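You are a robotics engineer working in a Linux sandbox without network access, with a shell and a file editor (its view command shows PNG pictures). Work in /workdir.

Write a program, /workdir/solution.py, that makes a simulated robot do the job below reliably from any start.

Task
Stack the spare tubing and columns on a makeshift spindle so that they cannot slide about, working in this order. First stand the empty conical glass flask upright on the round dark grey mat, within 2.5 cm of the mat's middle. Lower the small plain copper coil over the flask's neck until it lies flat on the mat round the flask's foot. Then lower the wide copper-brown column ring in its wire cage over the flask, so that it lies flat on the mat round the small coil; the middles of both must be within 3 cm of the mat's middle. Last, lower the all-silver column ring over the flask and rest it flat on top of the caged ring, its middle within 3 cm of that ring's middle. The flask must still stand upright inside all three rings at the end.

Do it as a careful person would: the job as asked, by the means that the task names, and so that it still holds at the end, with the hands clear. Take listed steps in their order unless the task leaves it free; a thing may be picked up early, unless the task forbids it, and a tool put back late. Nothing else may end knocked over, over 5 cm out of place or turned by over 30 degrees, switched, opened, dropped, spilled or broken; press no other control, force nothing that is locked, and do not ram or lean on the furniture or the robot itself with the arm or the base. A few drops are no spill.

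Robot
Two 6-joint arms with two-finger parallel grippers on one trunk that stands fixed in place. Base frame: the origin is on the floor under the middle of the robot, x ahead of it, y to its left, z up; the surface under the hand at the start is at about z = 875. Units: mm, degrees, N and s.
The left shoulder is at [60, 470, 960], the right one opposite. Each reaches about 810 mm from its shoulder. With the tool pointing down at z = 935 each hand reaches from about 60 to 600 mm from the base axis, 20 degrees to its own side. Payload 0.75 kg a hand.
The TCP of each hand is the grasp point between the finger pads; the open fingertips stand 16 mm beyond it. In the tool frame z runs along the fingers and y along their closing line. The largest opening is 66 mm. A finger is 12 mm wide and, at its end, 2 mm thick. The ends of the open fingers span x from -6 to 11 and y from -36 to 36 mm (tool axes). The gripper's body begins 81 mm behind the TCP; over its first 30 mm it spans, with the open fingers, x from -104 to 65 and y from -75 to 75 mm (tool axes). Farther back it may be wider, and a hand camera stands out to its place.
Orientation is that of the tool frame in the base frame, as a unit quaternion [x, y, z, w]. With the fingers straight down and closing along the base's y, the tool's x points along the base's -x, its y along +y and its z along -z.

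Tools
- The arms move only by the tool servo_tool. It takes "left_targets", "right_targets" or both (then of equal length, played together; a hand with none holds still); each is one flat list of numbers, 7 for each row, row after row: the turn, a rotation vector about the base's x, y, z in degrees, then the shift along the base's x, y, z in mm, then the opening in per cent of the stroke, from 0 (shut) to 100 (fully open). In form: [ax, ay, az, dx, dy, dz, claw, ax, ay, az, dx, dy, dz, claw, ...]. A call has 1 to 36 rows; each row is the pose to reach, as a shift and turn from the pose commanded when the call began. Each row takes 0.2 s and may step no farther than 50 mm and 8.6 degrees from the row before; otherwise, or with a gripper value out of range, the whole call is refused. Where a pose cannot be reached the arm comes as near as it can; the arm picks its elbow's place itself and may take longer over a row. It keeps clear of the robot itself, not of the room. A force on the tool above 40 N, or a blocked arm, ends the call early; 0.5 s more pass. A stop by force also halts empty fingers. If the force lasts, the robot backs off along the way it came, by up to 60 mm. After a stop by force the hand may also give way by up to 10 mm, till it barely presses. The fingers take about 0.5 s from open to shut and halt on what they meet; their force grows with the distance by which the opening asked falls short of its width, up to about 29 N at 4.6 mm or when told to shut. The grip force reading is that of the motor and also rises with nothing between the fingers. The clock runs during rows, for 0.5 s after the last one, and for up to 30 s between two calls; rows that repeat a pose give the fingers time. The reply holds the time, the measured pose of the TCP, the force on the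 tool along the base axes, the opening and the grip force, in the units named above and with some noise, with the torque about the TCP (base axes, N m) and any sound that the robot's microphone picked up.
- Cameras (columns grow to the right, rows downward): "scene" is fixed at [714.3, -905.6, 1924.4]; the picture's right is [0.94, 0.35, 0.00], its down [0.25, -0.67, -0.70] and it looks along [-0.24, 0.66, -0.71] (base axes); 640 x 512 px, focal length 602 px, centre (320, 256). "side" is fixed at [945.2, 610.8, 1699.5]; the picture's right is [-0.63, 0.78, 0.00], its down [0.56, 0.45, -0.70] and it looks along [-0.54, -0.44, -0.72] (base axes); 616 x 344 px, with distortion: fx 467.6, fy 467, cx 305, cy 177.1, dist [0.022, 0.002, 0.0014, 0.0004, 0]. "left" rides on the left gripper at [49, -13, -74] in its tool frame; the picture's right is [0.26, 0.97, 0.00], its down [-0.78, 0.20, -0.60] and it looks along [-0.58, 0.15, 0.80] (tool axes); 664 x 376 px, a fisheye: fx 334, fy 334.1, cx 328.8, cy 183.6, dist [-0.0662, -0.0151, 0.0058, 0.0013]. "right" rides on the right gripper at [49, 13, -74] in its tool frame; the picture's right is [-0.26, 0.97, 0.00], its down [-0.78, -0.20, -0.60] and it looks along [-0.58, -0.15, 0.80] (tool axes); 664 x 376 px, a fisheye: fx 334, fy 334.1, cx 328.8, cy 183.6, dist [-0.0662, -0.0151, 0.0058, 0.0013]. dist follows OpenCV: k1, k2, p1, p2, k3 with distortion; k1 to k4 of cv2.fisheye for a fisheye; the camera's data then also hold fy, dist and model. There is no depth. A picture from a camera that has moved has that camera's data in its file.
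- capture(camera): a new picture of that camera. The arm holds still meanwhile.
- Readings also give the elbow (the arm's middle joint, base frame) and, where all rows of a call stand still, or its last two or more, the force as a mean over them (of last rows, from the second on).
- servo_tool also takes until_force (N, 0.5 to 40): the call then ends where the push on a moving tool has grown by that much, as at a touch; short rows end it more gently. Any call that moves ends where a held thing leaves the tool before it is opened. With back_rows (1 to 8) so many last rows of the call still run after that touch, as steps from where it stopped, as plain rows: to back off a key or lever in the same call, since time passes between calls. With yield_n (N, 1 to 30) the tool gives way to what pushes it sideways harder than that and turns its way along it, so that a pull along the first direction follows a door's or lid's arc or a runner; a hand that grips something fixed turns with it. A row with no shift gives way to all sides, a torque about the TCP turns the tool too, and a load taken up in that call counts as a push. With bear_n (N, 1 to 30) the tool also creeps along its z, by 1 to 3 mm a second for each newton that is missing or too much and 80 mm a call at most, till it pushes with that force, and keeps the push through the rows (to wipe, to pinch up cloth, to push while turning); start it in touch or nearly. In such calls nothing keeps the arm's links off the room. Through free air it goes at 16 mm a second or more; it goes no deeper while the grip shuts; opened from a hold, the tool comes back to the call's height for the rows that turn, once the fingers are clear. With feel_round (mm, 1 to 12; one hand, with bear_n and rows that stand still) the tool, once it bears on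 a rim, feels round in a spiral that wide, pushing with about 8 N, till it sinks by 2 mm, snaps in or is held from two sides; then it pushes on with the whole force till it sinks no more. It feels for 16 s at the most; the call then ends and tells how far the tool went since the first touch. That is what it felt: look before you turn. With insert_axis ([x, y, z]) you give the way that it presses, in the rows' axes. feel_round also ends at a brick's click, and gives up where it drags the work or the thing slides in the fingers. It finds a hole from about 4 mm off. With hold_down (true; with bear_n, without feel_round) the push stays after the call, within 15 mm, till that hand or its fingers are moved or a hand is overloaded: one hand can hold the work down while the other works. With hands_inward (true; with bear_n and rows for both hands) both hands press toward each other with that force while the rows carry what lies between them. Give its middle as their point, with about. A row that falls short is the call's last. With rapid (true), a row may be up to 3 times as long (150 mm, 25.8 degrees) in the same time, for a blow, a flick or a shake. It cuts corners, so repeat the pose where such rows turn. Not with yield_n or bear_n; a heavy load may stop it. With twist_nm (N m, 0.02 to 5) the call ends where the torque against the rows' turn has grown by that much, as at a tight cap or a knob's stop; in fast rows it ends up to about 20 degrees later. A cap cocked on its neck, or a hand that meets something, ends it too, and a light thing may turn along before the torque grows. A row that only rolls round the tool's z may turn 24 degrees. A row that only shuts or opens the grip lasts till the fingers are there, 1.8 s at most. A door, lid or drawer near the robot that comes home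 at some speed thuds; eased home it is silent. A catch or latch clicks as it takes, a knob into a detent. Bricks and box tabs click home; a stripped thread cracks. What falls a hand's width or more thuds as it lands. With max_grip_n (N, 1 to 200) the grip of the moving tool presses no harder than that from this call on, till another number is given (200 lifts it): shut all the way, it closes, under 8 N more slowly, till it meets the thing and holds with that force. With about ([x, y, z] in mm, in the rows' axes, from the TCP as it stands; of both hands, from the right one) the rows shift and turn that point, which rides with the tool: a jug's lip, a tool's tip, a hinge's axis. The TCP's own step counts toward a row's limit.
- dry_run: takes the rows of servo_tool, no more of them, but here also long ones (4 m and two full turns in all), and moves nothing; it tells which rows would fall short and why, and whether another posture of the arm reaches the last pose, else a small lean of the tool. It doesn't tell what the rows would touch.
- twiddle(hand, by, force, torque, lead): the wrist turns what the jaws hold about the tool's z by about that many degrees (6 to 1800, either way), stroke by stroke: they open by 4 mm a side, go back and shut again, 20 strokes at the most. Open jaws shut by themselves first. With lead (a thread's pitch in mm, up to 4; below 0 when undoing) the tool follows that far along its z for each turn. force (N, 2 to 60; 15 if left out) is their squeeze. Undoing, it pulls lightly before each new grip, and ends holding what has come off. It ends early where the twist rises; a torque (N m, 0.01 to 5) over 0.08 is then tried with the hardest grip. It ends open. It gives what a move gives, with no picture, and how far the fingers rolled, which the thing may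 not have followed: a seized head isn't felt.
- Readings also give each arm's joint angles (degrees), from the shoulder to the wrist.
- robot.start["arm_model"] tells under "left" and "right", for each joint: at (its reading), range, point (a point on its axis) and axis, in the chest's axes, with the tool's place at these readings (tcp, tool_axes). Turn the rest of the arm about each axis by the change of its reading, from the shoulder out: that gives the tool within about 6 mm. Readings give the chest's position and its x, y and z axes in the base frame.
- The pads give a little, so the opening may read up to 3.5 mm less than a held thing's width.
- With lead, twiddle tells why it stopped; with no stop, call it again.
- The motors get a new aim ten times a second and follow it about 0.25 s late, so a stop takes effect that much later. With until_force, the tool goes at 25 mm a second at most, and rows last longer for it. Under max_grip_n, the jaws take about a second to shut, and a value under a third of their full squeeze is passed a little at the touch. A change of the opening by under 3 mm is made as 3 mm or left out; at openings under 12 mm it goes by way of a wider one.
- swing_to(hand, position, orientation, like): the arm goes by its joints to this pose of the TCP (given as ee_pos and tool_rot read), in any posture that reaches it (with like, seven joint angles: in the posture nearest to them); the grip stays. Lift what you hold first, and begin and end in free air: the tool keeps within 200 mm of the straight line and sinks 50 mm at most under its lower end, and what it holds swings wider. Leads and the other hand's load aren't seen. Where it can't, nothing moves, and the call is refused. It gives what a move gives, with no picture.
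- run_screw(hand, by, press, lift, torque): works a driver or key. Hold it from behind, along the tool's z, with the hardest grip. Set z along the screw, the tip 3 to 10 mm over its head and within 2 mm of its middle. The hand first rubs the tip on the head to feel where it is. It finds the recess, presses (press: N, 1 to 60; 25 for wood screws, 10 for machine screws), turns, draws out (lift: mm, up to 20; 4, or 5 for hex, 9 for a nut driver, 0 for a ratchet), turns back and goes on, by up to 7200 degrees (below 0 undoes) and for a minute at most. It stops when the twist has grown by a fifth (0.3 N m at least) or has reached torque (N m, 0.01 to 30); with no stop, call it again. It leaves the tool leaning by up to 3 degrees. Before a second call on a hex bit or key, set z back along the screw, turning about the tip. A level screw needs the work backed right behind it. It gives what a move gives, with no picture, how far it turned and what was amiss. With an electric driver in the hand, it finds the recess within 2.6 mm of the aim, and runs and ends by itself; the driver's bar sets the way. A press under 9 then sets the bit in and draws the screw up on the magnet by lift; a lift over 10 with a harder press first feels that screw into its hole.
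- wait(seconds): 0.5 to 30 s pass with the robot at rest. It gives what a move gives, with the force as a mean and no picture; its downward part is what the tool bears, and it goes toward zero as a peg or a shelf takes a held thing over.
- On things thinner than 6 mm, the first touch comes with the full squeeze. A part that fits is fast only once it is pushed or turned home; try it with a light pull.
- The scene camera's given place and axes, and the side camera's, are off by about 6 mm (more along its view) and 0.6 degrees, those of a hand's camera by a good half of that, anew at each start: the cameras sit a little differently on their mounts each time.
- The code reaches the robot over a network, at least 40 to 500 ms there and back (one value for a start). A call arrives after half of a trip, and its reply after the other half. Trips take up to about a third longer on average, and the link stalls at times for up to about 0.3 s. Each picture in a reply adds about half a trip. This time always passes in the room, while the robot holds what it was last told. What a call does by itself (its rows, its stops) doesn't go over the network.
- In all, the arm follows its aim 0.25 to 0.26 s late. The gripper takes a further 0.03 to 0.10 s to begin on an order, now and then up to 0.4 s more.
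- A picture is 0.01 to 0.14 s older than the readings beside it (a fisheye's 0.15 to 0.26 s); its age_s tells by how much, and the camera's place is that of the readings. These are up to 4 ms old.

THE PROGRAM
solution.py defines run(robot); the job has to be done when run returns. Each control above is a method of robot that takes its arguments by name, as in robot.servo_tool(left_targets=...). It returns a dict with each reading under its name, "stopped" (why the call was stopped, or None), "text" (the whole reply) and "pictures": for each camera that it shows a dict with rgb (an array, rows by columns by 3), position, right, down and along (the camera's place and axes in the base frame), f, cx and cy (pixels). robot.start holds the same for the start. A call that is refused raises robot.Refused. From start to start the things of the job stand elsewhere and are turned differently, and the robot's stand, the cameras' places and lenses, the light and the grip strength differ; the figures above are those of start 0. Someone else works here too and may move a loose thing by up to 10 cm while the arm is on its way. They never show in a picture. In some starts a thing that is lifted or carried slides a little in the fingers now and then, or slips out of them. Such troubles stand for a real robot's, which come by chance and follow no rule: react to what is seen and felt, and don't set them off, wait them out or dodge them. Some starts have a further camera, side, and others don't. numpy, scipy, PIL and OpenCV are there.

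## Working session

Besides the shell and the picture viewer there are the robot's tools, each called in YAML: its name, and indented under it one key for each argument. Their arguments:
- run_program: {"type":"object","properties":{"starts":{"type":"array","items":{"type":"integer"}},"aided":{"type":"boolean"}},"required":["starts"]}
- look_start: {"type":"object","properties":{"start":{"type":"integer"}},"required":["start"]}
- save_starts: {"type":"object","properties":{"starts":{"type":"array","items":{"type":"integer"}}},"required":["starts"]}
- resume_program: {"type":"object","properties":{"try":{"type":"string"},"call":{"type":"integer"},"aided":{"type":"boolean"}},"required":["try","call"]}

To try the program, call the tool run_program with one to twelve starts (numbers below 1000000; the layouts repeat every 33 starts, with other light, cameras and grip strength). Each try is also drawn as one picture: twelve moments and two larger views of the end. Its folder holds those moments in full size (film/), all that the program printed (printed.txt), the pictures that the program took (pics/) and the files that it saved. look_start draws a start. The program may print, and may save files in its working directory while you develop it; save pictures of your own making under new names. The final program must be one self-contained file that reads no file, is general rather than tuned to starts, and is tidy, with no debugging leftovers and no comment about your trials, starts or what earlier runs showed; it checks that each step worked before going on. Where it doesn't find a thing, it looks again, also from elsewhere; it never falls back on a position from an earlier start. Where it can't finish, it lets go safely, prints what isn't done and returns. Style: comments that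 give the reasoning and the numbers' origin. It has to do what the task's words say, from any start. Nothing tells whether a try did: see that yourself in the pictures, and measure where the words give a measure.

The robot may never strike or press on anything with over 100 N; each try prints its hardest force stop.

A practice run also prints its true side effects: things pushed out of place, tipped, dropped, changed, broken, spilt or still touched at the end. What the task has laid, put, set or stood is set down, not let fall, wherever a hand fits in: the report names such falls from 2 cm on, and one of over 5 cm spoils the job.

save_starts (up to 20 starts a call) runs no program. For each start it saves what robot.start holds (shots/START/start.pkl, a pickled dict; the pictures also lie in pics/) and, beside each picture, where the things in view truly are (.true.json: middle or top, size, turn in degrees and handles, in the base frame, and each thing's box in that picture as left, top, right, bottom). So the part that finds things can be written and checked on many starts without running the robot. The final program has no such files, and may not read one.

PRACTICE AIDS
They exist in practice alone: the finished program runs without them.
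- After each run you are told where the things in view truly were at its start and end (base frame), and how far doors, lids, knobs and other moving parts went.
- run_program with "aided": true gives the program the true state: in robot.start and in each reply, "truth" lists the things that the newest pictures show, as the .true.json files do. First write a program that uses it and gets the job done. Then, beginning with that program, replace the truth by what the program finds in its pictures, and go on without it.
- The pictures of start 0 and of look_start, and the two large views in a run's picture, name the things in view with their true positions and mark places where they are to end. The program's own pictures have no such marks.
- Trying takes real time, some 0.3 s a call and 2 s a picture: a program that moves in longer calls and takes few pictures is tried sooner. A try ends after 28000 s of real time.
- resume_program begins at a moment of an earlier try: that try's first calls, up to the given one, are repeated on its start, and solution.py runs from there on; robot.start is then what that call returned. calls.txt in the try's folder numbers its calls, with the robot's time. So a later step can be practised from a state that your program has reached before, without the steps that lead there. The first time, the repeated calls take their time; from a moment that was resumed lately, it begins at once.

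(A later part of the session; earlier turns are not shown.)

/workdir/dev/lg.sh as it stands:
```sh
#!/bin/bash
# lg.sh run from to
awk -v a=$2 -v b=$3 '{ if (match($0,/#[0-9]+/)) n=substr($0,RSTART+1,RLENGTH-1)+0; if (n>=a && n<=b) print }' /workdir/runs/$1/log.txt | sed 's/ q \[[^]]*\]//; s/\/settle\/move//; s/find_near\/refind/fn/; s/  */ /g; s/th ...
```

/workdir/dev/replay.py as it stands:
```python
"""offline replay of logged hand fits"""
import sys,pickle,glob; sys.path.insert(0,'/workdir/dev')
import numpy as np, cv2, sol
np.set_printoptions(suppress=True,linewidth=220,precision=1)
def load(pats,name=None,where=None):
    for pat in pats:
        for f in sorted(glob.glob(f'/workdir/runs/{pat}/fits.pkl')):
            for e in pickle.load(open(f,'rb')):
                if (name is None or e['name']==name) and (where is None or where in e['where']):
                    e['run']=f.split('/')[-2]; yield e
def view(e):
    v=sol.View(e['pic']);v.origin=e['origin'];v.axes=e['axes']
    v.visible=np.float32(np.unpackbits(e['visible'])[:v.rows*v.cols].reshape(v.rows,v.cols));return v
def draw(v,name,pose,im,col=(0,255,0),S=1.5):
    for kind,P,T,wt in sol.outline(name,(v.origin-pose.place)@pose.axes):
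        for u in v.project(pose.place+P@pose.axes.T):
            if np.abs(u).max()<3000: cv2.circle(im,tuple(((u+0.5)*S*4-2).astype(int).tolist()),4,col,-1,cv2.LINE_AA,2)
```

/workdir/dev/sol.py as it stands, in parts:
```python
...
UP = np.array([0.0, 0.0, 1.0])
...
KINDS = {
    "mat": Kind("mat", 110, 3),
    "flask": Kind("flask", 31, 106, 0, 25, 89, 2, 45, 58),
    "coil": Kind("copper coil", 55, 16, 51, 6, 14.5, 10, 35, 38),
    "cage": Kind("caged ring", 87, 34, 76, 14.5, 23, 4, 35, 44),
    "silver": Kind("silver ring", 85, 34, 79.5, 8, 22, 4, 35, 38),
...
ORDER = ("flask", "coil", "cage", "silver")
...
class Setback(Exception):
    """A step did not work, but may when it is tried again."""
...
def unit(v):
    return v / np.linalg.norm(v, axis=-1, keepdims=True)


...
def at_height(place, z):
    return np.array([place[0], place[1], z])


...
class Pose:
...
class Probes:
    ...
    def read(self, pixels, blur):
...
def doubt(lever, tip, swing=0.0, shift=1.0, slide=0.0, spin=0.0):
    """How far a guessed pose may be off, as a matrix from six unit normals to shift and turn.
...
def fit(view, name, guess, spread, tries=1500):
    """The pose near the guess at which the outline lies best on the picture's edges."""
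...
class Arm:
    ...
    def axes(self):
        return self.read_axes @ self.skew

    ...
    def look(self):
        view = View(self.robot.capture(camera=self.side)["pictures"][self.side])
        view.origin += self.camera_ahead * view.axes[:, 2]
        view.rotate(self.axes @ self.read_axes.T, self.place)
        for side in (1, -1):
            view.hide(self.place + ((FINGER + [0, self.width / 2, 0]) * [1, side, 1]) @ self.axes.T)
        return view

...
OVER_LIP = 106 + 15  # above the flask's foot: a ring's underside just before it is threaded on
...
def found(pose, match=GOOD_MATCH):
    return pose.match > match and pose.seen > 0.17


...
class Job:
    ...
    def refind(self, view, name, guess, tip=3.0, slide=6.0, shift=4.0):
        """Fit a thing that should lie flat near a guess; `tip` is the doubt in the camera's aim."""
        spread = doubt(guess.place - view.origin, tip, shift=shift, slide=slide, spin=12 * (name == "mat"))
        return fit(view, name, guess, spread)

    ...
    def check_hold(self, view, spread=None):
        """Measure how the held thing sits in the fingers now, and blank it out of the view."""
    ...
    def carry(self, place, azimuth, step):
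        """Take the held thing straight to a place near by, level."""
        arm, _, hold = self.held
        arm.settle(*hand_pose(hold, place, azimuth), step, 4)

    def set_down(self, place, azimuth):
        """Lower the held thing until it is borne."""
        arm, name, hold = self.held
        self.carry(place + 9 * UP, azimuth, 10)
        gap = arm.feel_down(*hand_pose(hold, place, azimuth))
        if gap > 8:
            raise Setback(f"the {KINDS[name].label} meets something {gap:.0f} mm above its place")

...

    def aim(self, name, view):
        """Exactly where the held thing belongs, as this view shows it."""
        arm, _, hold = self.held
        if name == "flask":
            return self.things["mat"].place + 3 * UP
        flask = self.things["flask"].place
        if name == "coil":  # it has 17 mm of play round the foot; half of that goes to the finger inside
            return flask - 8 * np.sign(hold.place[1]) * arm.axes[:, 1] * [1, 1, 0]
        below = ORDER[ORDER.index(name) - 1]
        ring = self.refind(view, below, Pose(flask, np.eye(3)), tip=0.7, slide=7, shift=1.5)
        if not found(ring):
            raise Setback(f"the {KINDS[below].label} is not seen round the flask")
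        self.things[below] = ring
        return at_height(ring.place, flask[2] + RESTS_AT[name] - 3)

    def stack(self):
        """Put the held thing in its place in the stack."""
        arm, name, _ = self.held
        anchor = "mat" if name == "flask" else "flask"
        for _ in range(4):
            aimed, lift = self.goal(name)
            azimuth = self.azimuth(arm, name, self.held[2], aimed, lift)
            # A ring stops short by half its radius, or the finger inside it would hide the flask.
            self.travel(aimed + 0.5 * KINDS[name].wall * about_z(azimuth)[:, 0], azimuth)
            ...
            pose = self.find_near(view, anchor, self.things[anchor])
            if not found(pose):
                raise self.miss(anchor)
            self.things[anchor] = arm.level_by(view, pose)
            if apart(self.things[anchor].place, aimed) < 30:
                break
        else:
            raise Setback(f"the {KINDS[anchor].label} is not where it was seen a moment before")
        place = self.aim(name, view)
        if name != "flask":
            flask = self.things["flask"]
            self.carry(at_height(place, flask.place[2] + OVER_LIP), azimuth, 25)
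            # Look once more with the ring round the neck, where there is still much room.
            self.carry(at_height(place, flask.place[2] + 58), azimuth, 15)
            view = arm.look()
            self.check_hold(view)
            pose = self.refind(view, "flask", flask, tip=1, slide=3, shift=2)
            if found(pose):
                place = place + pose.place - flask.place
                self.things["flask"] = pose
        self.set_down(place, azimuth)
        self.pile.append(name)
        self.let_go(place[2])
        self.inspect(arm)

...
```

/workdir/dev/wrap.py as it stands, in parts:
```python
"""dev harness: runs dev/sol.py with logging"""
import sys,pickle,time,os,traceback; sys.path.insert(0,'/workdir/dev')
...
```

```bash
cd /workdir; python dev/rs.py 011 | cut -c1-330; grep -n "^!!" runs/011_start2/log.txt | head -3; n=$(grep -B1 "^!! stack/set_down" runs/011_start2/log.txt | head -1 | sed 's/^#\([0-9]*\).*/\1/'); dev/lg.sh 011_start2 $((n-12)) $((n+14)) 185
```

```text
== 011_start2 ['#124', '231s']
   ** moved cage [361.0, 485.0, 892.0] -> [358.0, 479.0, 892.0] tilt 0 at call 62
   !! stack/set_down the caged ring meets something 15 mm above its place
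   end: flask 3 coil 14 cage 18 silver 4 z [931, 886, 895, 929] tilt [0, 0, 0, 0]
   low: 72:stack:flask 0.00/0.00; 85:stack:flask 0.00/0.00; 111:stack:flask 0.12/0.47; 123:ct/first_fault:cage 0.28/0.96; 123:ct/first_fault:silver 0.25/0.91; 123:ct/first_fault:mat 0.11/0.40
== 011_start9 ['#107', '193s']
   end: flask 4 coil 4 cage 9 silver 1 z [931, 886, 895, 929] tilt [0, 0, 0, 0]
   low: 45:stack:flask 0.30/0.15; 70:stack:flask 0.17/0.06; 96:stack:flask 0.43/0.19; 106:ct/first_fault:silver 0.26/0.85
== 011_start10 ['#104', '204s']
   ** moved coil [324.0, 180.0, 883.0] -> [316.0, 180.0, 883.0] tilt 0 at call 36
   ** moved coil [393.0, 0.0, 886.0] -> [394.0, -6.0, 886.0] tilt 0 at call 74
   end: flask 1 coil 4 cage 4 silver 1 z [931, 886, 895, 929] tilt [0, 0, 0, 0]
   low: 43:stack:flask 0.34/0.22; 67:stack:flask 0.18/0.07; 78:ct/first_fault:mat 0.21/0.77; 93:stack:flask 0.48/0.24; 103:ct/first_fault:cage 0.28/0.93; 103:ct/first_fault:silver 0.27/0.85; 103:ct/first_fault:mat 0.19/0.24
== 011_start11 ['#113', '193s']
   end: flask 3 coil 10 cage 10 silver 1 z [931, 886, 895, 929] tilt [0, 0, 0, 0]
   low: 70:ack/check_hold:cage 0.08/0.55; 97:ick/check_hold:silver 0.26/0.52; 97:ick/check_hold:silver 0.26/0.52; 99:ack/check_hold:silver 0.24/0.53; 99:ack/check_hold:silver 0.29/0.53; 102:ack/check_hold:silver 0.18/0.51; 102:ack/check_hold:silver 0.26/0.53; 102:stack:flask 0.43/0.15; 112:ct/first_fault:silver 0.23/0.83; 112:ct
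== 011_start13 ['#111', '207s']
   ** moved flask [502.0, 184.0, 928.0] -> [463.0, 256.0, 928.0] tilt 0 at call 5
   !! fetch/pick/sight/miss the flask is not under the hand
   end: flask 5 coil 9 cage 12 silver 5 z [931, 886, 895, 929] tilt [0, 0, 0, 0]
   low: 6:tch/pick/sight:flask 0.05/0.93; 6:tch/pick/sight:flask 0.22/0.96; 6:tch/pick/sight:flask 0.14/0.59; 6:tch/pick/sight:flask 0.15/0.68; 50:stack:flask 0.31/0.13; 72:stack/aim:coil 0.43/0.23; 75:stack:flask 0.06/0.03; 100:stack:flask 0.00/0.00; 110:ct/first_fault:cage 0.29/0.84
== 011_start14 ['#106', '177s']
   ** moved flask [516.0, 150.0, 928.0] -> [462.0, 113.0, 928.0] tilt 0 at call 5
   ** moved cage [370.0, 406.0, 892.0] -> [368.0, 400.0, 892.0] tilt 0 at call 62
   end: flask 2 coil 8 cage 8 silver 2 z [931, 886, 895, 929] tilt [0, 0, 0, 0]
   low: 6:tch/pick/sight:flask 0.21/1.00; 6:tch/pick/sight:flask 0.26/1.00; 45:stack:flask 0.27/0.16; 70:stack:flask 0.00/0.00; 79:ct/first_fault:mat 0.25/0.76; 94:stack:flask 0.05/0.12; 105:ct/first_fault:silver 0.23/0.82
== 011_start15 ['#157', '259s']
   ** moved flask [451.0, 36.0, 928.0] -> [497.0, -1.0, 928.0] tilt 0 at call 5
   ** moved coil [407.0, 148.0, 883.0] -> [409.0, 154.0, 884.0] tilt 0 at call 42
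   ** moved coil [395.0, -165.0, 886.0] -> [402.0, -161.0, 886.0] tilt 0 at call 127
   end: flask 5 coil 16 cage 21 silver 4 z [931, 886, 895, 929] tilt [0, 0, 0, 0]
   low: 6:tch/pick/sight:flask 0.04/1.00; 6:tch/pick/sight:flask 0.09/0.74; 73:stack:flask 0.49/0.24; 121:stack:flask 0.00/0.00; 146:stack:flask 0.06/0.06; 156:ct/first_fault:silver 0.24/0.77
== 011_start16 ['#106', '187s']
   end: flask 1 coil 7 cage 4 silver 9 z [931, 886, 895, 929] tilt [0, 0, 0, 0]
   low: 69:stack:flask 0.40/0.18; 95:stack:flask 0.14/0.34; 105:ct/first_fault:silver 0.19/0.90; 105:ct/first_fault:mat 0.22/0.53
89:!! stack/set_down the caged ring meets something 15 mm above its place
#65 126s stack/travel l n31 [ 296.6 96. 1038. ] F [-6.8 21.3 -7.7] w 16.8 33.0 flask:379,-21,878,t0 cage:361,60,1008,t2 
#66 128s stack/travel l n7 [ 298.6 18.5 1050.5] F [-1.4 3.4 -1.1] w 16.8 33.1 flask:379,-21,878,t0 cage:349,-34,1020,t2 
 fit#67 stack/check_hold cage [ 339.1 -40.3 1026.3] d[ 1.4 -0.5 -0.6] tilt [ 0.6 -0.2] m 0.31 s 0.53 true-off [-9.9 -6.3 3.3] t2
 fit#67 stack/check_hold cage [ 339.3 -40.3 1026. ] d[ 1.6 -0.5 -0.9] tilt [ 0.6 -0.4] m 0.31 s 0.53 true-off [-9.7 -6.3 3. ] t2
 fit#67 stack/fn flask [374.3 -28.4 879.5] d[-2.1 3. -1.9] tilt [ 1.1 -0.3] m 0.57 s 0.53 true-off [-4.7 -7.4 1.5] t0
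 fit#67 stack/aim/refind coil [378.8 -22.3 881.1] d[5.5 9.5 1.1] tilt [ 0.1 -0.3] m 0.46 s 0.33 true-off [ -5.2 -12.3 3.1] t0
#68 132s stack/carry l n4 [ 338.2 34.1 1009.8] F [ 10.9 -31.1 5.1] w 16.8 33.1 flask:379,-21,878,t0 cage:389,-17,974,t3 
#69 133s stack/carry l n2 [ 339.8 37.1 1030.3] F [ 10. -30.5 6.5] w 16.8 33.4 flask:379,-21,878,t0 cage:390,-15,999,t2 
#70 134s stack/carry l n2 [ 338.7 37.8 1028.1] F [ 0.9 -4.4 5.2] w 16.8 33.0 flask:379,-21,878,t0 cage:389,-14,997,t2 
#71 136s stack/carry l n6 [336.6 37.1 960.5] F [ 1.1 -0.3 4.2] w 16.8 33.5 flask:379,-21,878,t0 cage:389,-12,929,t2 
 fit#72 stack/check_hold cage [377.3 -21.9 936. ] d[ 0.1 -0. -0.8] tilt [0.2 0.2] m 0.32 s 0.52 true-off [-11.7 -9.9 3. ] t2
 fit#72 stack/check_hold cage [377.3 -21.9 935.9] d[ 0.2 -0. -0.9] tilt [0.2 0.2] m 0.32 s 0.52 true-off [-11.7 -9.9 2.9] t2
 fit#72 stack/refind flask [373.3 -31.8 880. ] d[ 0. 0. -0.] tilt [ 0. -0.] m 0.00 s 0.00 true-off [ -5.7 -10.8 2. ] t0
#73 139s stack/set_down/carry l n6 [337.3 36.7 918.2] F [ 1.5 -9.9 8.7] w 16.8 32.8 flask:379,-21,878,t0 cage:390,-11,893,t0 
#74 140s stack/set_down/carry l n2 [338.2 36.1 918.9] F [-11.1 19.1 5.5] w 16.8 32.8 flask:380,-21,878,t1 cage:391,-11,892,t1 
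#75 142s stack/set_down/carry l n2 [338.2 35.9 918.7] F [-5.1 2.6 12. ] w 16.8 33.4 flask:380,-21,878,t1 cage:391,-11,892,t1 
#76 143s stack/set_down/feel_down/move l n2 [338.3 35.4 919. ] F [-10.7 16.9 11.1] w 16.8 32.4 flask:380,-21,878,t1 cage:391,-12,892,t1 
#77 144s stack/set_down/feel_down/move l n2 [337.8 36.6 919. ] F [-7.4 4.4 17.8] w 16.8 33.0 flask:380,-21,878,t1 cage:391,-10,892,t1 
!! stack/set_down the caged ring meets something 15 mm above its place
#78 146s take_stock r n0 [ 314.2 -469.8 1113.3] F [ 0.1 0.3 -0.4] w 66.0 0.0 flask:380,-21,878,t1 cage:391,-10,891,t1 
#79 148s stack/travel l n9 [ 300.9 17.9 1024. ] F [ 2.3 -4.4 -2.1] w 16.5 33.1 flask:379,-21,878,t0 cage:351,-35,978,t6 
 fit#80 stack/check_hold cage [339.5 -40.3 994.3] d[ 0.3 0.1 -0.2] tilt [3.7 2.3] m 0.30 s 0.53 true-off [-11.5 -5.3 3.3] t6
 fit#80 stack/check_hold cage [339.5 -40.3 994.2] d[ 0.4 0.1 -0.4] tilt [3.8 2.2] m 0.31 s 0.53 true-off [-11.5 -5.3 3.2] t6
 fit#80 stack/fn flask [372.5 -31.8 880.1] d[-0.8 0. 0.1] tilt [-0.1 0.2] m 0.55 s 0.68 true-off [ -6.5 -10.8 2.1] t0
 fit#80 stack/aim/refind coil [377.1 -21.9 882.9] d[4.1 9.7 2.6] tilt [-0.2 -1.1] m 0.47 s 0.45 true-off [ -6.9 -11.9 4.9] t0
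#81 152s stack/carry l n3 [ 335.3 35.5 1014.7] F [ 9.9 -30. 5.2] w 16.5 32.9 flask:379,-21,878,t0 cage:386,-16,980,t3 
#82 153s stack/carry l n2 [ 335.9 36.8 1025.9] F [ 0. -2.1 -7.8] w 16.5 33.1 flask:379,-21,878,t0 cage:386,-15,994,t2 
#83 155s stack/carry l n6 [337.1 40.6 967.8] F [ 2. -7.5 4.7] w 16.5 33.4 flask:379,-21,878,t0 cage:389,-8,937,t2 
#84 156s stack/carry l n2 [336.2 37.7 965.5] F [-6.4 18. -2.1] w 16.5 33.3 flask:379,-21,878,t0 cage:388,-11,935,t1 
 fit#85 stack/check_hold cage [376.9 -21.6 941.8] d[-0.3 0.1 -0.2] tilt [-0.3 -0.3] m 0.33 s 0.52 true-off [-11.1 -10.6 2.8] t1
 fit#85 stack/refind flask [373. -31.6 880.3] d[0. 0. 0.] tilt [-0. 0.] m 0.00 s 0.00 true-off [ -6. -10.6 2.3] t0
#86 159s stack/set_down/carry l n7 [334.1 38.5 913.9] F [ 0.1 -1.3 5. ] w 16.5 33.2 flask:379,-21,878,t0 cage:386,-9,883,t2 
#87 160s stack/set_down/feel_down/move l n2 [339.5 37.7 909.5] F [-7.8 20.9 -1.5] w 16.5 33.2 flask:382,-21,877,t3 cage:392,-9,879,t2 
#88 162s stack/set_down/feel_down/move l n2 [336.1 36.6 907.5] F [ 1.4 -2.8 5.5] w 16.5 33.2 flask:380,-21,878,t1 cage:389,-10,877,t2 
#89 163s stack/set_down/feel_down/move l n2 [335.9 36.7 903.2] F [ 0.3 -6.5 5. ] w 16.2 33.0 flask:380,-21,878,t1 cage:389,-10,878,t0 
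#90 164s stack/set_down/feel_down/move l n2 [336. 36.9 902.4] F [ 1.5 -16.3 12.2] w 16.2 33.4 flask:380,-21,878,t1 cage:389,-10,878,t0 
#91 166s stack/let_go/grip l n3 [337. 37.3 901.9] F [ 2.6 -17.9 11.1] w 26.0 0.1 flask:382,-22,878,t0 cage:391,-10,878,t0 
```

```bash
cd /workdir; cat > dev/t15.py <<'EOF'
import sys; sys.path.insert(0,'/workdir/dev')
import replay, numpy as np, collections, sol
from sol import *
G=collections.OrderedDict()
for e in replay.load(sys.argv[1:]):
    G.setdefault((e['run'],e['id']),[]).append(e)
K=list(G);R=collections.defaultdict(list)
for i,k in enumerate(K):
    g=G[k];h=[e for e in g if e['where'].endswith('stack/check_hold')]
    if not h or h[0]['name']=='flask' or not any(e['where'].endswith('stack/refind') for e in g): continue
    e=h[-1];n=e['name'];p=e['res'][0]
    o=e['origin'];rad=unit((p-o)*[1,1,0]);back=np.cross(UP,rad);back*=np.sign(back@e['axes'][:,1])
    nxt=[G[kk][0] for kk in K[i+1:i+2] if kk[0]==k[0]]
    if not nxt: continue
    c=lambda T,m:np.array(T[m]['centre'])
    ref={'coil':'flask','cage':'coil','silver':'cage'}[n]
    f=lambda T,m:np.array([(c(T,n)-c(T,m))@rad,(c(T,n)-c(T,m))@back])
    # second-look fit of the thing below
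    v=replay.view(g[-1]);out=''
    below={'coil':'mat','cage':'coil','silver':'cage'}[n]
    off=lambda r,m:(r-c(e['truth'],m))
    guess=c(e['truth'],below)-[0,0,e['truth'][below]['size'][2]/2]+off(p,n)*[1,1,0]+[3,-3,0]
    ax=np.eye(3) if below!='mat' else [x for kk in K[:i] for x in G[kk] if x['name']=='mat' and kk[0]==k[0] and x['res'][2]>0.3][-1]['res'][1]
    r=fit(v,below,Pose(guess,ax),doubt(guess-v.origin,1,shift=2,slide=4,spin=5*(below=='mat')))
    d=off(r.place,below)-off(p,n)
    fl=g[-1];df=off(fl['res'][0],'flask')-off(p,n)
    R[n].append([*f(e['truth'],ref),*f(nxt[0]['truth'],ref),*f(nxt[0]['truth'],'flask'),d@rad,d@back,r.match*100,r.seen*100,df@rad,df@back,fl['res'][2]*100,fl['res'][3]*100])
for n,A in R.items():
    A=np.array(A);print(n,'look2(rad,back) end(rad,back) vsflask | below err m s | flask err m s');print(A.round().astype(int));print('mean',A.mean(0),'\nsd  ',A.std(0))
EOF
python dev/t15.py '010*' '011*'
```

```text
coil look2(rad,back) end(rad,back) vsflask | below err m s | flask err m s
[[-11  -3  -6  -3  -6  -3   0  -1  44  17   1  -1  48  26]
 [-10   1  -9   2  -9   2  -2   2  53  25  -3   3  46  21]
 [-12   1 -10   1 -10   1  -1   1  24   9  -2   1  39  37]
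 [ -5  -3  -4  -3  -4  -3  -2  -2  38  16   0   1  17  10]
 [ -7  -2  -6  -2  -6  -2  -2  -2  41  28   0   0  33  16]
 [-10  -3   0  -2   0  -2  -5   3  54  21   9   0  34  22]
 [ -8   0 -10  -1 -10  -1  -2  -4  47  24  -3   2  41  29]
 [ -6  -3  -4  -3  -4  -3  -1  -3  44  24   4  -1  31  13]
 [ -8  -3  -7  -4  -7  -4  -3  -2  33  15  -3   0  27  16]
 [ -6  -4 -11  -3 -11  -3  -2  -5  39  17  -3   1  49  24]
 [ -5  -1  -6   0  -6   0   0  -1  50  23   0   0  33  25]
 [ -9  -4 -12  -2 -12  -2   0   0  41  16  -1   2  43  28]
 [ -5  -3  -2  -1  -2  -1   0  -2  45  25   4   0  30  15]]
mean [-7.9 -2.  -6.8 -1.7 -6.8 -1.7 -1.5 -1.2 42.5 20.   0.4  0.5 36.1 21.7] 
sd   [2.3 1.7 3.4 1.7 3.4 1.7 1.4 2.  7.7 5.2 3.6 1.  8.8 7.2]
cage look2(rad,back) end(rad,back) vsflask | below err m s | flask err m s
[[  2  -1   4   0  -2  -3   1  -1  50  30   2  -2   0   0]
 [  4  -1   4  -1  -5   2   3  -2  47  33   2  -1  49  21]
 [ -2  -2   1  -2  -9  -2   1  -2  52  28  -2  -3   3   3]
 [  4  -1   4  -2   6  -7   2  -1  52  28  -1   0  10   4]
 [  3  -2   8  -3   2  -6   4  -2  47  34   5  -1   9   4]
 [  3  -1   0   0   2  -3   3  -1  53  31   2   1  18   7]
 [  6  -3   1  -2  -7  -9   4  -2  49  38   1  -2  46  29]
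 [  4  -3   1  -4   1  -7   3  -2  49  28   3   0   6   3]
 [  0  -1   4  -2   0  -9   2  -2  51  29   1  -2   0   0]
 [  1  -4  -3  -4  -3 -15   1  -1  52  28   4  -4   0   0]
 [  2  -1   3   2  -3  -1   1  -2  50  33   3   0  40  18]
 [  5  -3   1  41  -5  31   4  -2  48  33   4  -4   0   0]
 [  3  -3   2  -4  -5 -14   2  -2  51  32   3  -4   0   0]
 [  3  -4   4  -4   2  -4   3  -2  48  32   2   0  17   6]]
mean [ 2.6 -2.1  2.3  1.  -1.9 -3.4  2.6 -1.7 50.  31.2  2.1 -1.6 14.1  6.8] 
sd   [ 1.9  1.   2.4 11.3  4.  10.6  1.1  0.4  1.8  2.9  1.8  1.7 17.2  8.8]
silver look2(rad,back) end(rad,back) vsflask | below err m s | flask err m s
[[  0   1   0  -2   2  -6   2  -2  43  33   1  -2  51  25]
 [ -1   3  -2  -1   3   0   0   1  47  31  -1   1  49  22]
 [ -2  -3   2  -2  11  -6   1   0  55  31  11 -27  17  37]
 [  6  -3   9  -3   2  -8   1  -1  53  29  11 -22  11  22]
 [ -2  -1   1   0   4  -6   3  -1  46  33   4  -2  42  19]
 [ -1   2   0  -1  -2  -4   1   0  51  34   0   0  48  24]
 [  3   3   1   1  11  -5   0   3  52  32  -1   2  43  15]
 [  2  -3   5  -2   6 -10   3  -2  51  29   5  -2   0   0]
 [  1  -5   1  -2   5 -10   1  -2  54  31  -8 -14   5  12]
 [  3  -1   3  -2   2 -18   2  -1  52  30  -8  -9   6   6]
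 [  1  -5   2  -9   5  -9   3  -4  52  29  -2 -27  14  34]
 [  0   0  -2   3  11  -6   0  -1  54  31  -4 -20  12  47]
 [ -4  -2   1   0   2  -5   4  -3  45  34   2  -3  43  19]]
mean [ 0.5 -1.1  1.6 -1.5  4.7 -7.1  1.6 -1.1 50.5 31.3  0.9 -9.6 26.2 21.6] 
sd   [ 2.4  2.6  2.7  2.6  3.8  3.9  1.2  1.7  3.8  1.7  5.7 10.6 18.9 12.1]
```

```bash
cd /workdir; dev/lg.sh 011_start15 117 131 175; echo; dev/lg.sh 011_start11 64 71 175;  dev/lg.sh 011_start11 96 103 175
```

```text
#117 199s stack/travel r n21 [ 306.5 -154.2 1054.3] F [ -7. -16.6 -7.8] w 16.6 32.5 flask:391,-154,878,t0 cage:367,-117,1022,t3 
 fit#118 stack/check_hold cage [ 369.4 -109.9 1028.9] d[-0. -0.2 -0.1] tilt [-1.7 -1.8] m 0.35 s 0.50 true-off [2.4 7.1 0.9] t3
 fit#118 stack/check_hold cage [ 369.1 -109.8 1029.2] d[-0.3 -0.1 0.2] tilt [-1.9 -1.6] m 0.36 s 0.50 true-off [2.1 7.2 1.2] t3
 fit#118 stack/fn flask [ 399.1 -141.7 876.1] d[10.5 3.4 -0.9] tilt [ 1.5 -0.3] m 0.54 s 0.57 true-off [ 8.1 12.3 -1.9] t0
 fit#118 stack/aim/refind coil [ 402.1 -157.1 875.7] d[ 4.1 -10.6 0.4] tilt [-0.3 -0.2] m 0.47 s 0.26 true-off [ 7.1 7.9 -2.3] t0
#119 202s stack/carry r n4 [ 340.7 -202.2 1022. ] F [ 8.7 17.2 2.9] w 16.6 33.0 flask:391,-154,878,t0 cage:401,-165,993,t2 
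#120 204s stack/carry r n6 [ 338.1 -203.9 959.3] F [1.9 3.1 5. ] w 16.6 33.3 flask:391,-154,878,t0 cage:398,-167,932,t1 
 fit#121 stack/check_hold cage [ 400. -159.3 933. ] d[-0.5 -0. -0.3] tilt [-0.1 0.2] m 0.34 s 0.50 true-off [ 2. 8.7 -1. ] t1
 fit#121 stack/check_hold cage [ 399.8 -159.3 933.1] d[-0.7 0. -0.1] tilt [-0.2 0.2] m 0.34 s 0.49 true-off [ 1.8 8.7 -0.9] t1
 fit#121 stack/refind flask [ 398. -146.5 875.3] d[0. 0. 0.] tilt [ 0. -0.] m 0.00 s 0.00 true-off [ 7. 7.5 -2.7] t0
#122 207s stack/set_down/carry r n6 [ 341.4 -201.5 915.3] F [ 0.7 4.7 10.2] w 16.6 33.3 flask:392,-154,878,t0 cage:402,-165,891,t1 
#123 208s stack/set_down/feel_down/move r n2 [ 340.8 -201. 914.9] F [-10. -10.7 7.3] w 16.6 33.1 flask:392,-154,878,t0 cage:401,-165,891,t1 
#124 209s stack/set_down/feel_down/move r n2 [ 340.8 -201.1 915.2] F [ -9.2 -11.4 10.2] w 16.6 32.9 flask:392,-154,878,t0 cage:401,-165,891,t1 
#125 210s stack/set_down/feel_down/move r n2 [ 339.6 -203.4 904.4] F [-3.7 -2.5 4.7] w 16.4 33.0 flask:392,-155,878,t1 cage:400,-168,878,t1 
#126 211s stack/set_down/feel_down/move r n2 [ 339.3 -203.2 901.2] F [ 4.4 12. 13.7] w 16.4 32.8 flask:391,-154,878,t0 cage:400,-168,878,t1 
** moved coil [395.0, -165.0, 886.0] -> [402.0, -161.0, 886.0] tilt 0 at call 127
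#127 212s stack/let_go/grip r n3 [ 339.1 -204. 899.4] F [1.7 4.7 7.2] w 26.5 1.0 flask:396,-152,878,t0 cage:403,-166,878,t0 
#128 214s stack/let_go/move r n5 [ 340.1 -202.8 941. ] F [-0.7 -1.7 -9.4] w 26.2 0.1 flask:396,-152,878,t0 cage:402,-166,878,t0 
#129 216s stack/let_go/rise/move r n6 [ 341.6 -199.8 1053.6] F [ 1.1 -0.5 -9.2] w 26.2 0.1 flask:396,-152,878,t0 cage:402,-166,878,t0 
#130 218s stack/inspect/look_down/move r n6 [ 395.4 -146.2 1074.5] F [ -8.5 -15. -5.4] w 65.9 0.0 flask:396,-152,878,t0 cage:402,-166,878,t0 
 fit#131 stack/inspect/first_fault/fn flask [ 399.6 -147. 878.4] d[ 1.6 -0.5 3.1] tilt [-0.9 -0.5] m 0.40 s 1.00 true-off [3.6 5. 0.4] t0
 fit#131 stack/inspect/first_fault/refind coil [ 405. -152.2 880.8] d[ 7. -8.4 2.5] tilt [0.6 1.3] m 0.47 s 1.00 true-off [3. 8.8 2.8] t0
 fit#131 stack/inspect/first_fault/refind cage [ 405.4 -157.9 879.6] d[ 7.4 -14.1 1.2] tilt [ 0.2 -0.7] m 0.43 s 0.79 true-off [3.4 8.1 1.6] t0
 fit#131 stack/inspect/first_fault/refind mat [ 398. -140.2 877.1] d[-0.1 3.5 1.8] tilt [2.2 0.9] m 0.46 s 0.54 true-off [4. 6.8 2.6] t0

 fit#64 fetch/pick/sight/fn cage [326.2 423.7 877.3] d[0.2 0.6 0.6] tilt [ 0.1 -0.2] m 0.41 s 0.57 true-off [-0.8 5.7 2.3] t0
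#65 111s fetch/pick/grip l n3 [262.8 383.1 900.6] F [ 2. -3.6 9.3] w 15.7 32.0 flask:387,0,878,t0 cage:329,419,875,t0 
#66 112s fetch/pick/move l n3 [263.3 382.7 913.6] F [ -0.2 1.4 -10.6] w 15.7 31.7 flask:387,0,878,t0 cage:330,420,888,t0 
 fit#67 fetch/pick/check_hold cage [328.9 424.8 890.8] d[2.5 1.1 1.4] tilt [0. 0.] m 0.43 s 0.52 true-off [-1.1 4.8 1.8] t0
#68 119s stack/travel l n31 [ 307.5 94. 1034.5] F [-7.5 20.9 -6.1] w 14.3 32.4 flask:387,0,878,t0 cage:357,32,986,t9 
#69 121s stack/travel l n4 [ 323.7 52.8 1039.7] F [-8.1 24.3 -7.7] w 14.3 31.8 flask:387,0,878,t0 cage:362,-18,992,t10 
 fit#70 stack/check_hold cage [ 364.2 -14.6 1016.1] d[ 4.3 1.6 -1. ] tilt [-0.2 1.7] m 0.08 s 0.55 true-off [2.2 3.4 5.1] t10
 fit#70 stack/check_hold cage [ 369.5 -12.2 1013.5] d[ 9.6 4.1 -3.6] tilt [ 4. -6.1] m 0.34 s 0.49 true-off [7.5 5.8 2.5] t10
 fit#70 stack/fn flask [389.7 -1. 876.2] d[-3.8 -0.9 -1.8] tilt [-1. 3.] m 0.56 s 0.63 true-off [ 2.7 -1. -1.8] t0
 fit#70 stack/aim/refind coil [401.5 11.3 878.9] d[ 3.4 9.5 -0.1] tilt [ 0.2 -0.1] m 0.45 s 0.28 true-off [11.5 1.3 0.9] t0
#71 124s stack/carry l n3 [ 360.9 75.7 1022. ] F [ 10.7 -25.1 5.4] w 14.3 32.0 flask:387,0,878,t0 cage:397,5,987,t2 
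#96 163s fetch/pick/move r n3 [ 328.9 -258.9 912.9] F [ 0.9 -1.4 -10.6] w 10.0 31.8 flask:387,0,878,t0 silver:391,-218,887,t3 
 fit#97 fetch/pick/check_hold silver [ 386.9 -203.6 893.5] d[0.1 2.5 4.5] tilt [ 1.8 -3.2] m 0.26 s 0.52 true-off [-4.1 14.4 -0.5] t3
 fit#97 fetch/pick/check_hold silver [ 387.1 -203.7 893.1] d[0.3 2.4 4.2] tilt [ 1.9 -3.4] m 0.26 s 0.52 true-off [-3.9 14.3 -0.9] t3
#98 168s stack/travel r n19 [ 367.1 -82.9 1036.8] F [ -7.3 -14. -5.3] w 10.0 31.9 flask:387,0,878,t0 silver:366,-12,1003,t4 
 fit#99 stack/check_hold silver [ 356.5 -5. 1013. ] d[ 0.2 -0.2 0.2] tilt [0.1 1. ] m 0.24 s 0.53 true-off [-9.5 7. 1. ] t4
 fit#99 stack/check_hold silver [ 360.4 -2.1 1009.6] d[ 4.2 2.7 -3.1] tilt [1.3 2.6] m 0.29 s 0.53 true-off [-5.6 9.9 -2.4] t4
 fit#99 stack/fn flask [387.5 6.3 874.5] d[-6.1 5.3 -3.6] tilt [-1.9 -3.7] m 0.50 s 0.54 true-off [ 0.5 6.3 -3.5] t0
 fit#99 stack/aim/refind cage [380.6 21.8 877.2] d[ 3.6 10.2 0.6] tilt [ 0.7 -0.4] m 0.49 s 0.36 true-off [-11.4 11.8 -0.8] t0
#100 171s stack/carry r n3 [ 391.2 -57.3 1020.5] F [ -7. -15.5 -3.6] w 10.0 31.7 flask:387,0,878,t0 silver:390,13,989,t2 
#101 173s stack/carry r n6 [388.5 -55.9 957.9] F [1. 1.9 4.8] w 10.0 31.9 flask:387,0,878,t0 silver:389,13,926,t2 
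 fit#102 stack/check_hold silver [379.5 21.5 930.6] d[ 1.6 -0.5 -3.1] tilt [-1.7 -2.6] m 0.18 s 0.51 true-off [-9.5 8.5 0.6] t2
 fit#102 stack/check_hold silver [380.9 23.8 931.6] d[ 2.9 1.8 -2.2] tilt [1.2 0.9] m 0.26 s 0.53 true-off [-8.1 10.8 1.6] t2
 fit#102 stack/refind flask [376.6 9.8 877.8] d[-0.5 -1.9 1.3] tilt [0.6 0.4] m 0.43 s 0.15 true-off [-10.4 9.8 -0.2] t0
#103 175s stack/set_down/carry r n3 [388.2 -57.6 949. ] F [1.8 3.5 5.2] w 10.0 32.2 flask:387,0,878,t0 silver:390,11,913,t3 
```

```bash
cd /workdir; python - <<'EOF'
s=open('dev/sol.py').read()
def rep(a,b):
    global s
    assert s.count(a)==1,(s.count(a),a)
    s=s.replace(a,b)
a=s.index('    def aim(self');b=s.index('    def stack(self')
s=s[:a]+'''    def aim(self, name, view):
        """Exactly where the held thing belongs, as this view shows it."""
        arm, _, hold = self.held
        if name == "flask":
            return self.things["mat"].place + 3 * UP
        middle = flask = self.things["flask"].place
        if name != "coil":
            below = ORDER[ORDER.index(name) - 1]
            ring = self.refind(view, below, Pose(flask, np.eye(3)), tip=0.7, slide=7, shift=1.5)
            if not found(ring):
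                raise Setback(f"the {KINDS[below].label} is not seen round the flask")
            if name == "silver":
                return at_height(ring.place, flask[2] + KINDS["cage"].height)
            middle = (flask + ring.place) / 2
        # The coil has 17 mm of play round the foot, the caged ring 15 round the coil.  Part of it goes
        # to the finger inside, and part to the gripper's rail, which passes 12 mm behind the neck.
        outward = -np.sign(hold.place[1]) * arm.axes[:, 1]
        backward = unit(at_height(-arm.axes[:, 2], 0))
        return at_height(middle + 4 * outward + 5 * backward, flask[2])

'''+s[b:]
rep('''        place = self.aim(name, view)
        if name != "flask":
            flask = self.things["flask"]
            self.carry(at_height(place, flask.place[2] + OVER_LIP), azimuth, 25)
            # Look once more with the ring round the neck, where there is still much room.
            self.carry(at_height(place, flask.place[2] + 58), azimuth, 15)
            view = arm.look()
            self.check_hold(view)
            pose = self.refind(view, "flask", flask, tip=1, slide=3, shift=2)
            if found(pose):
                place = place + pose.place - flask.place
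                self.things["flask"] = pose
        self.set_down(place, azimuth)
''','''        place = self.aim(name, view)
        if name != "flask":
            foot = self.things["flask"].place[2]
            self.carry(at_height(place, foot + OVER_LIP), azimuth, 25)
            # Look once more with the ring round the neck, where there is still much room.
            self.carry(at_height(place, foot + 58), azimuth, 15)
            view = arm.look()
            self.check_hold(view)
            place = self.aim(name, view)
        self.set_down(place, azimuth)
''')
open('dev/sol.py','w').write(s)
EOF
python -c "
import sys; sys.path.insert(0,'dev'); import sol"
```

```text
(no output)
```

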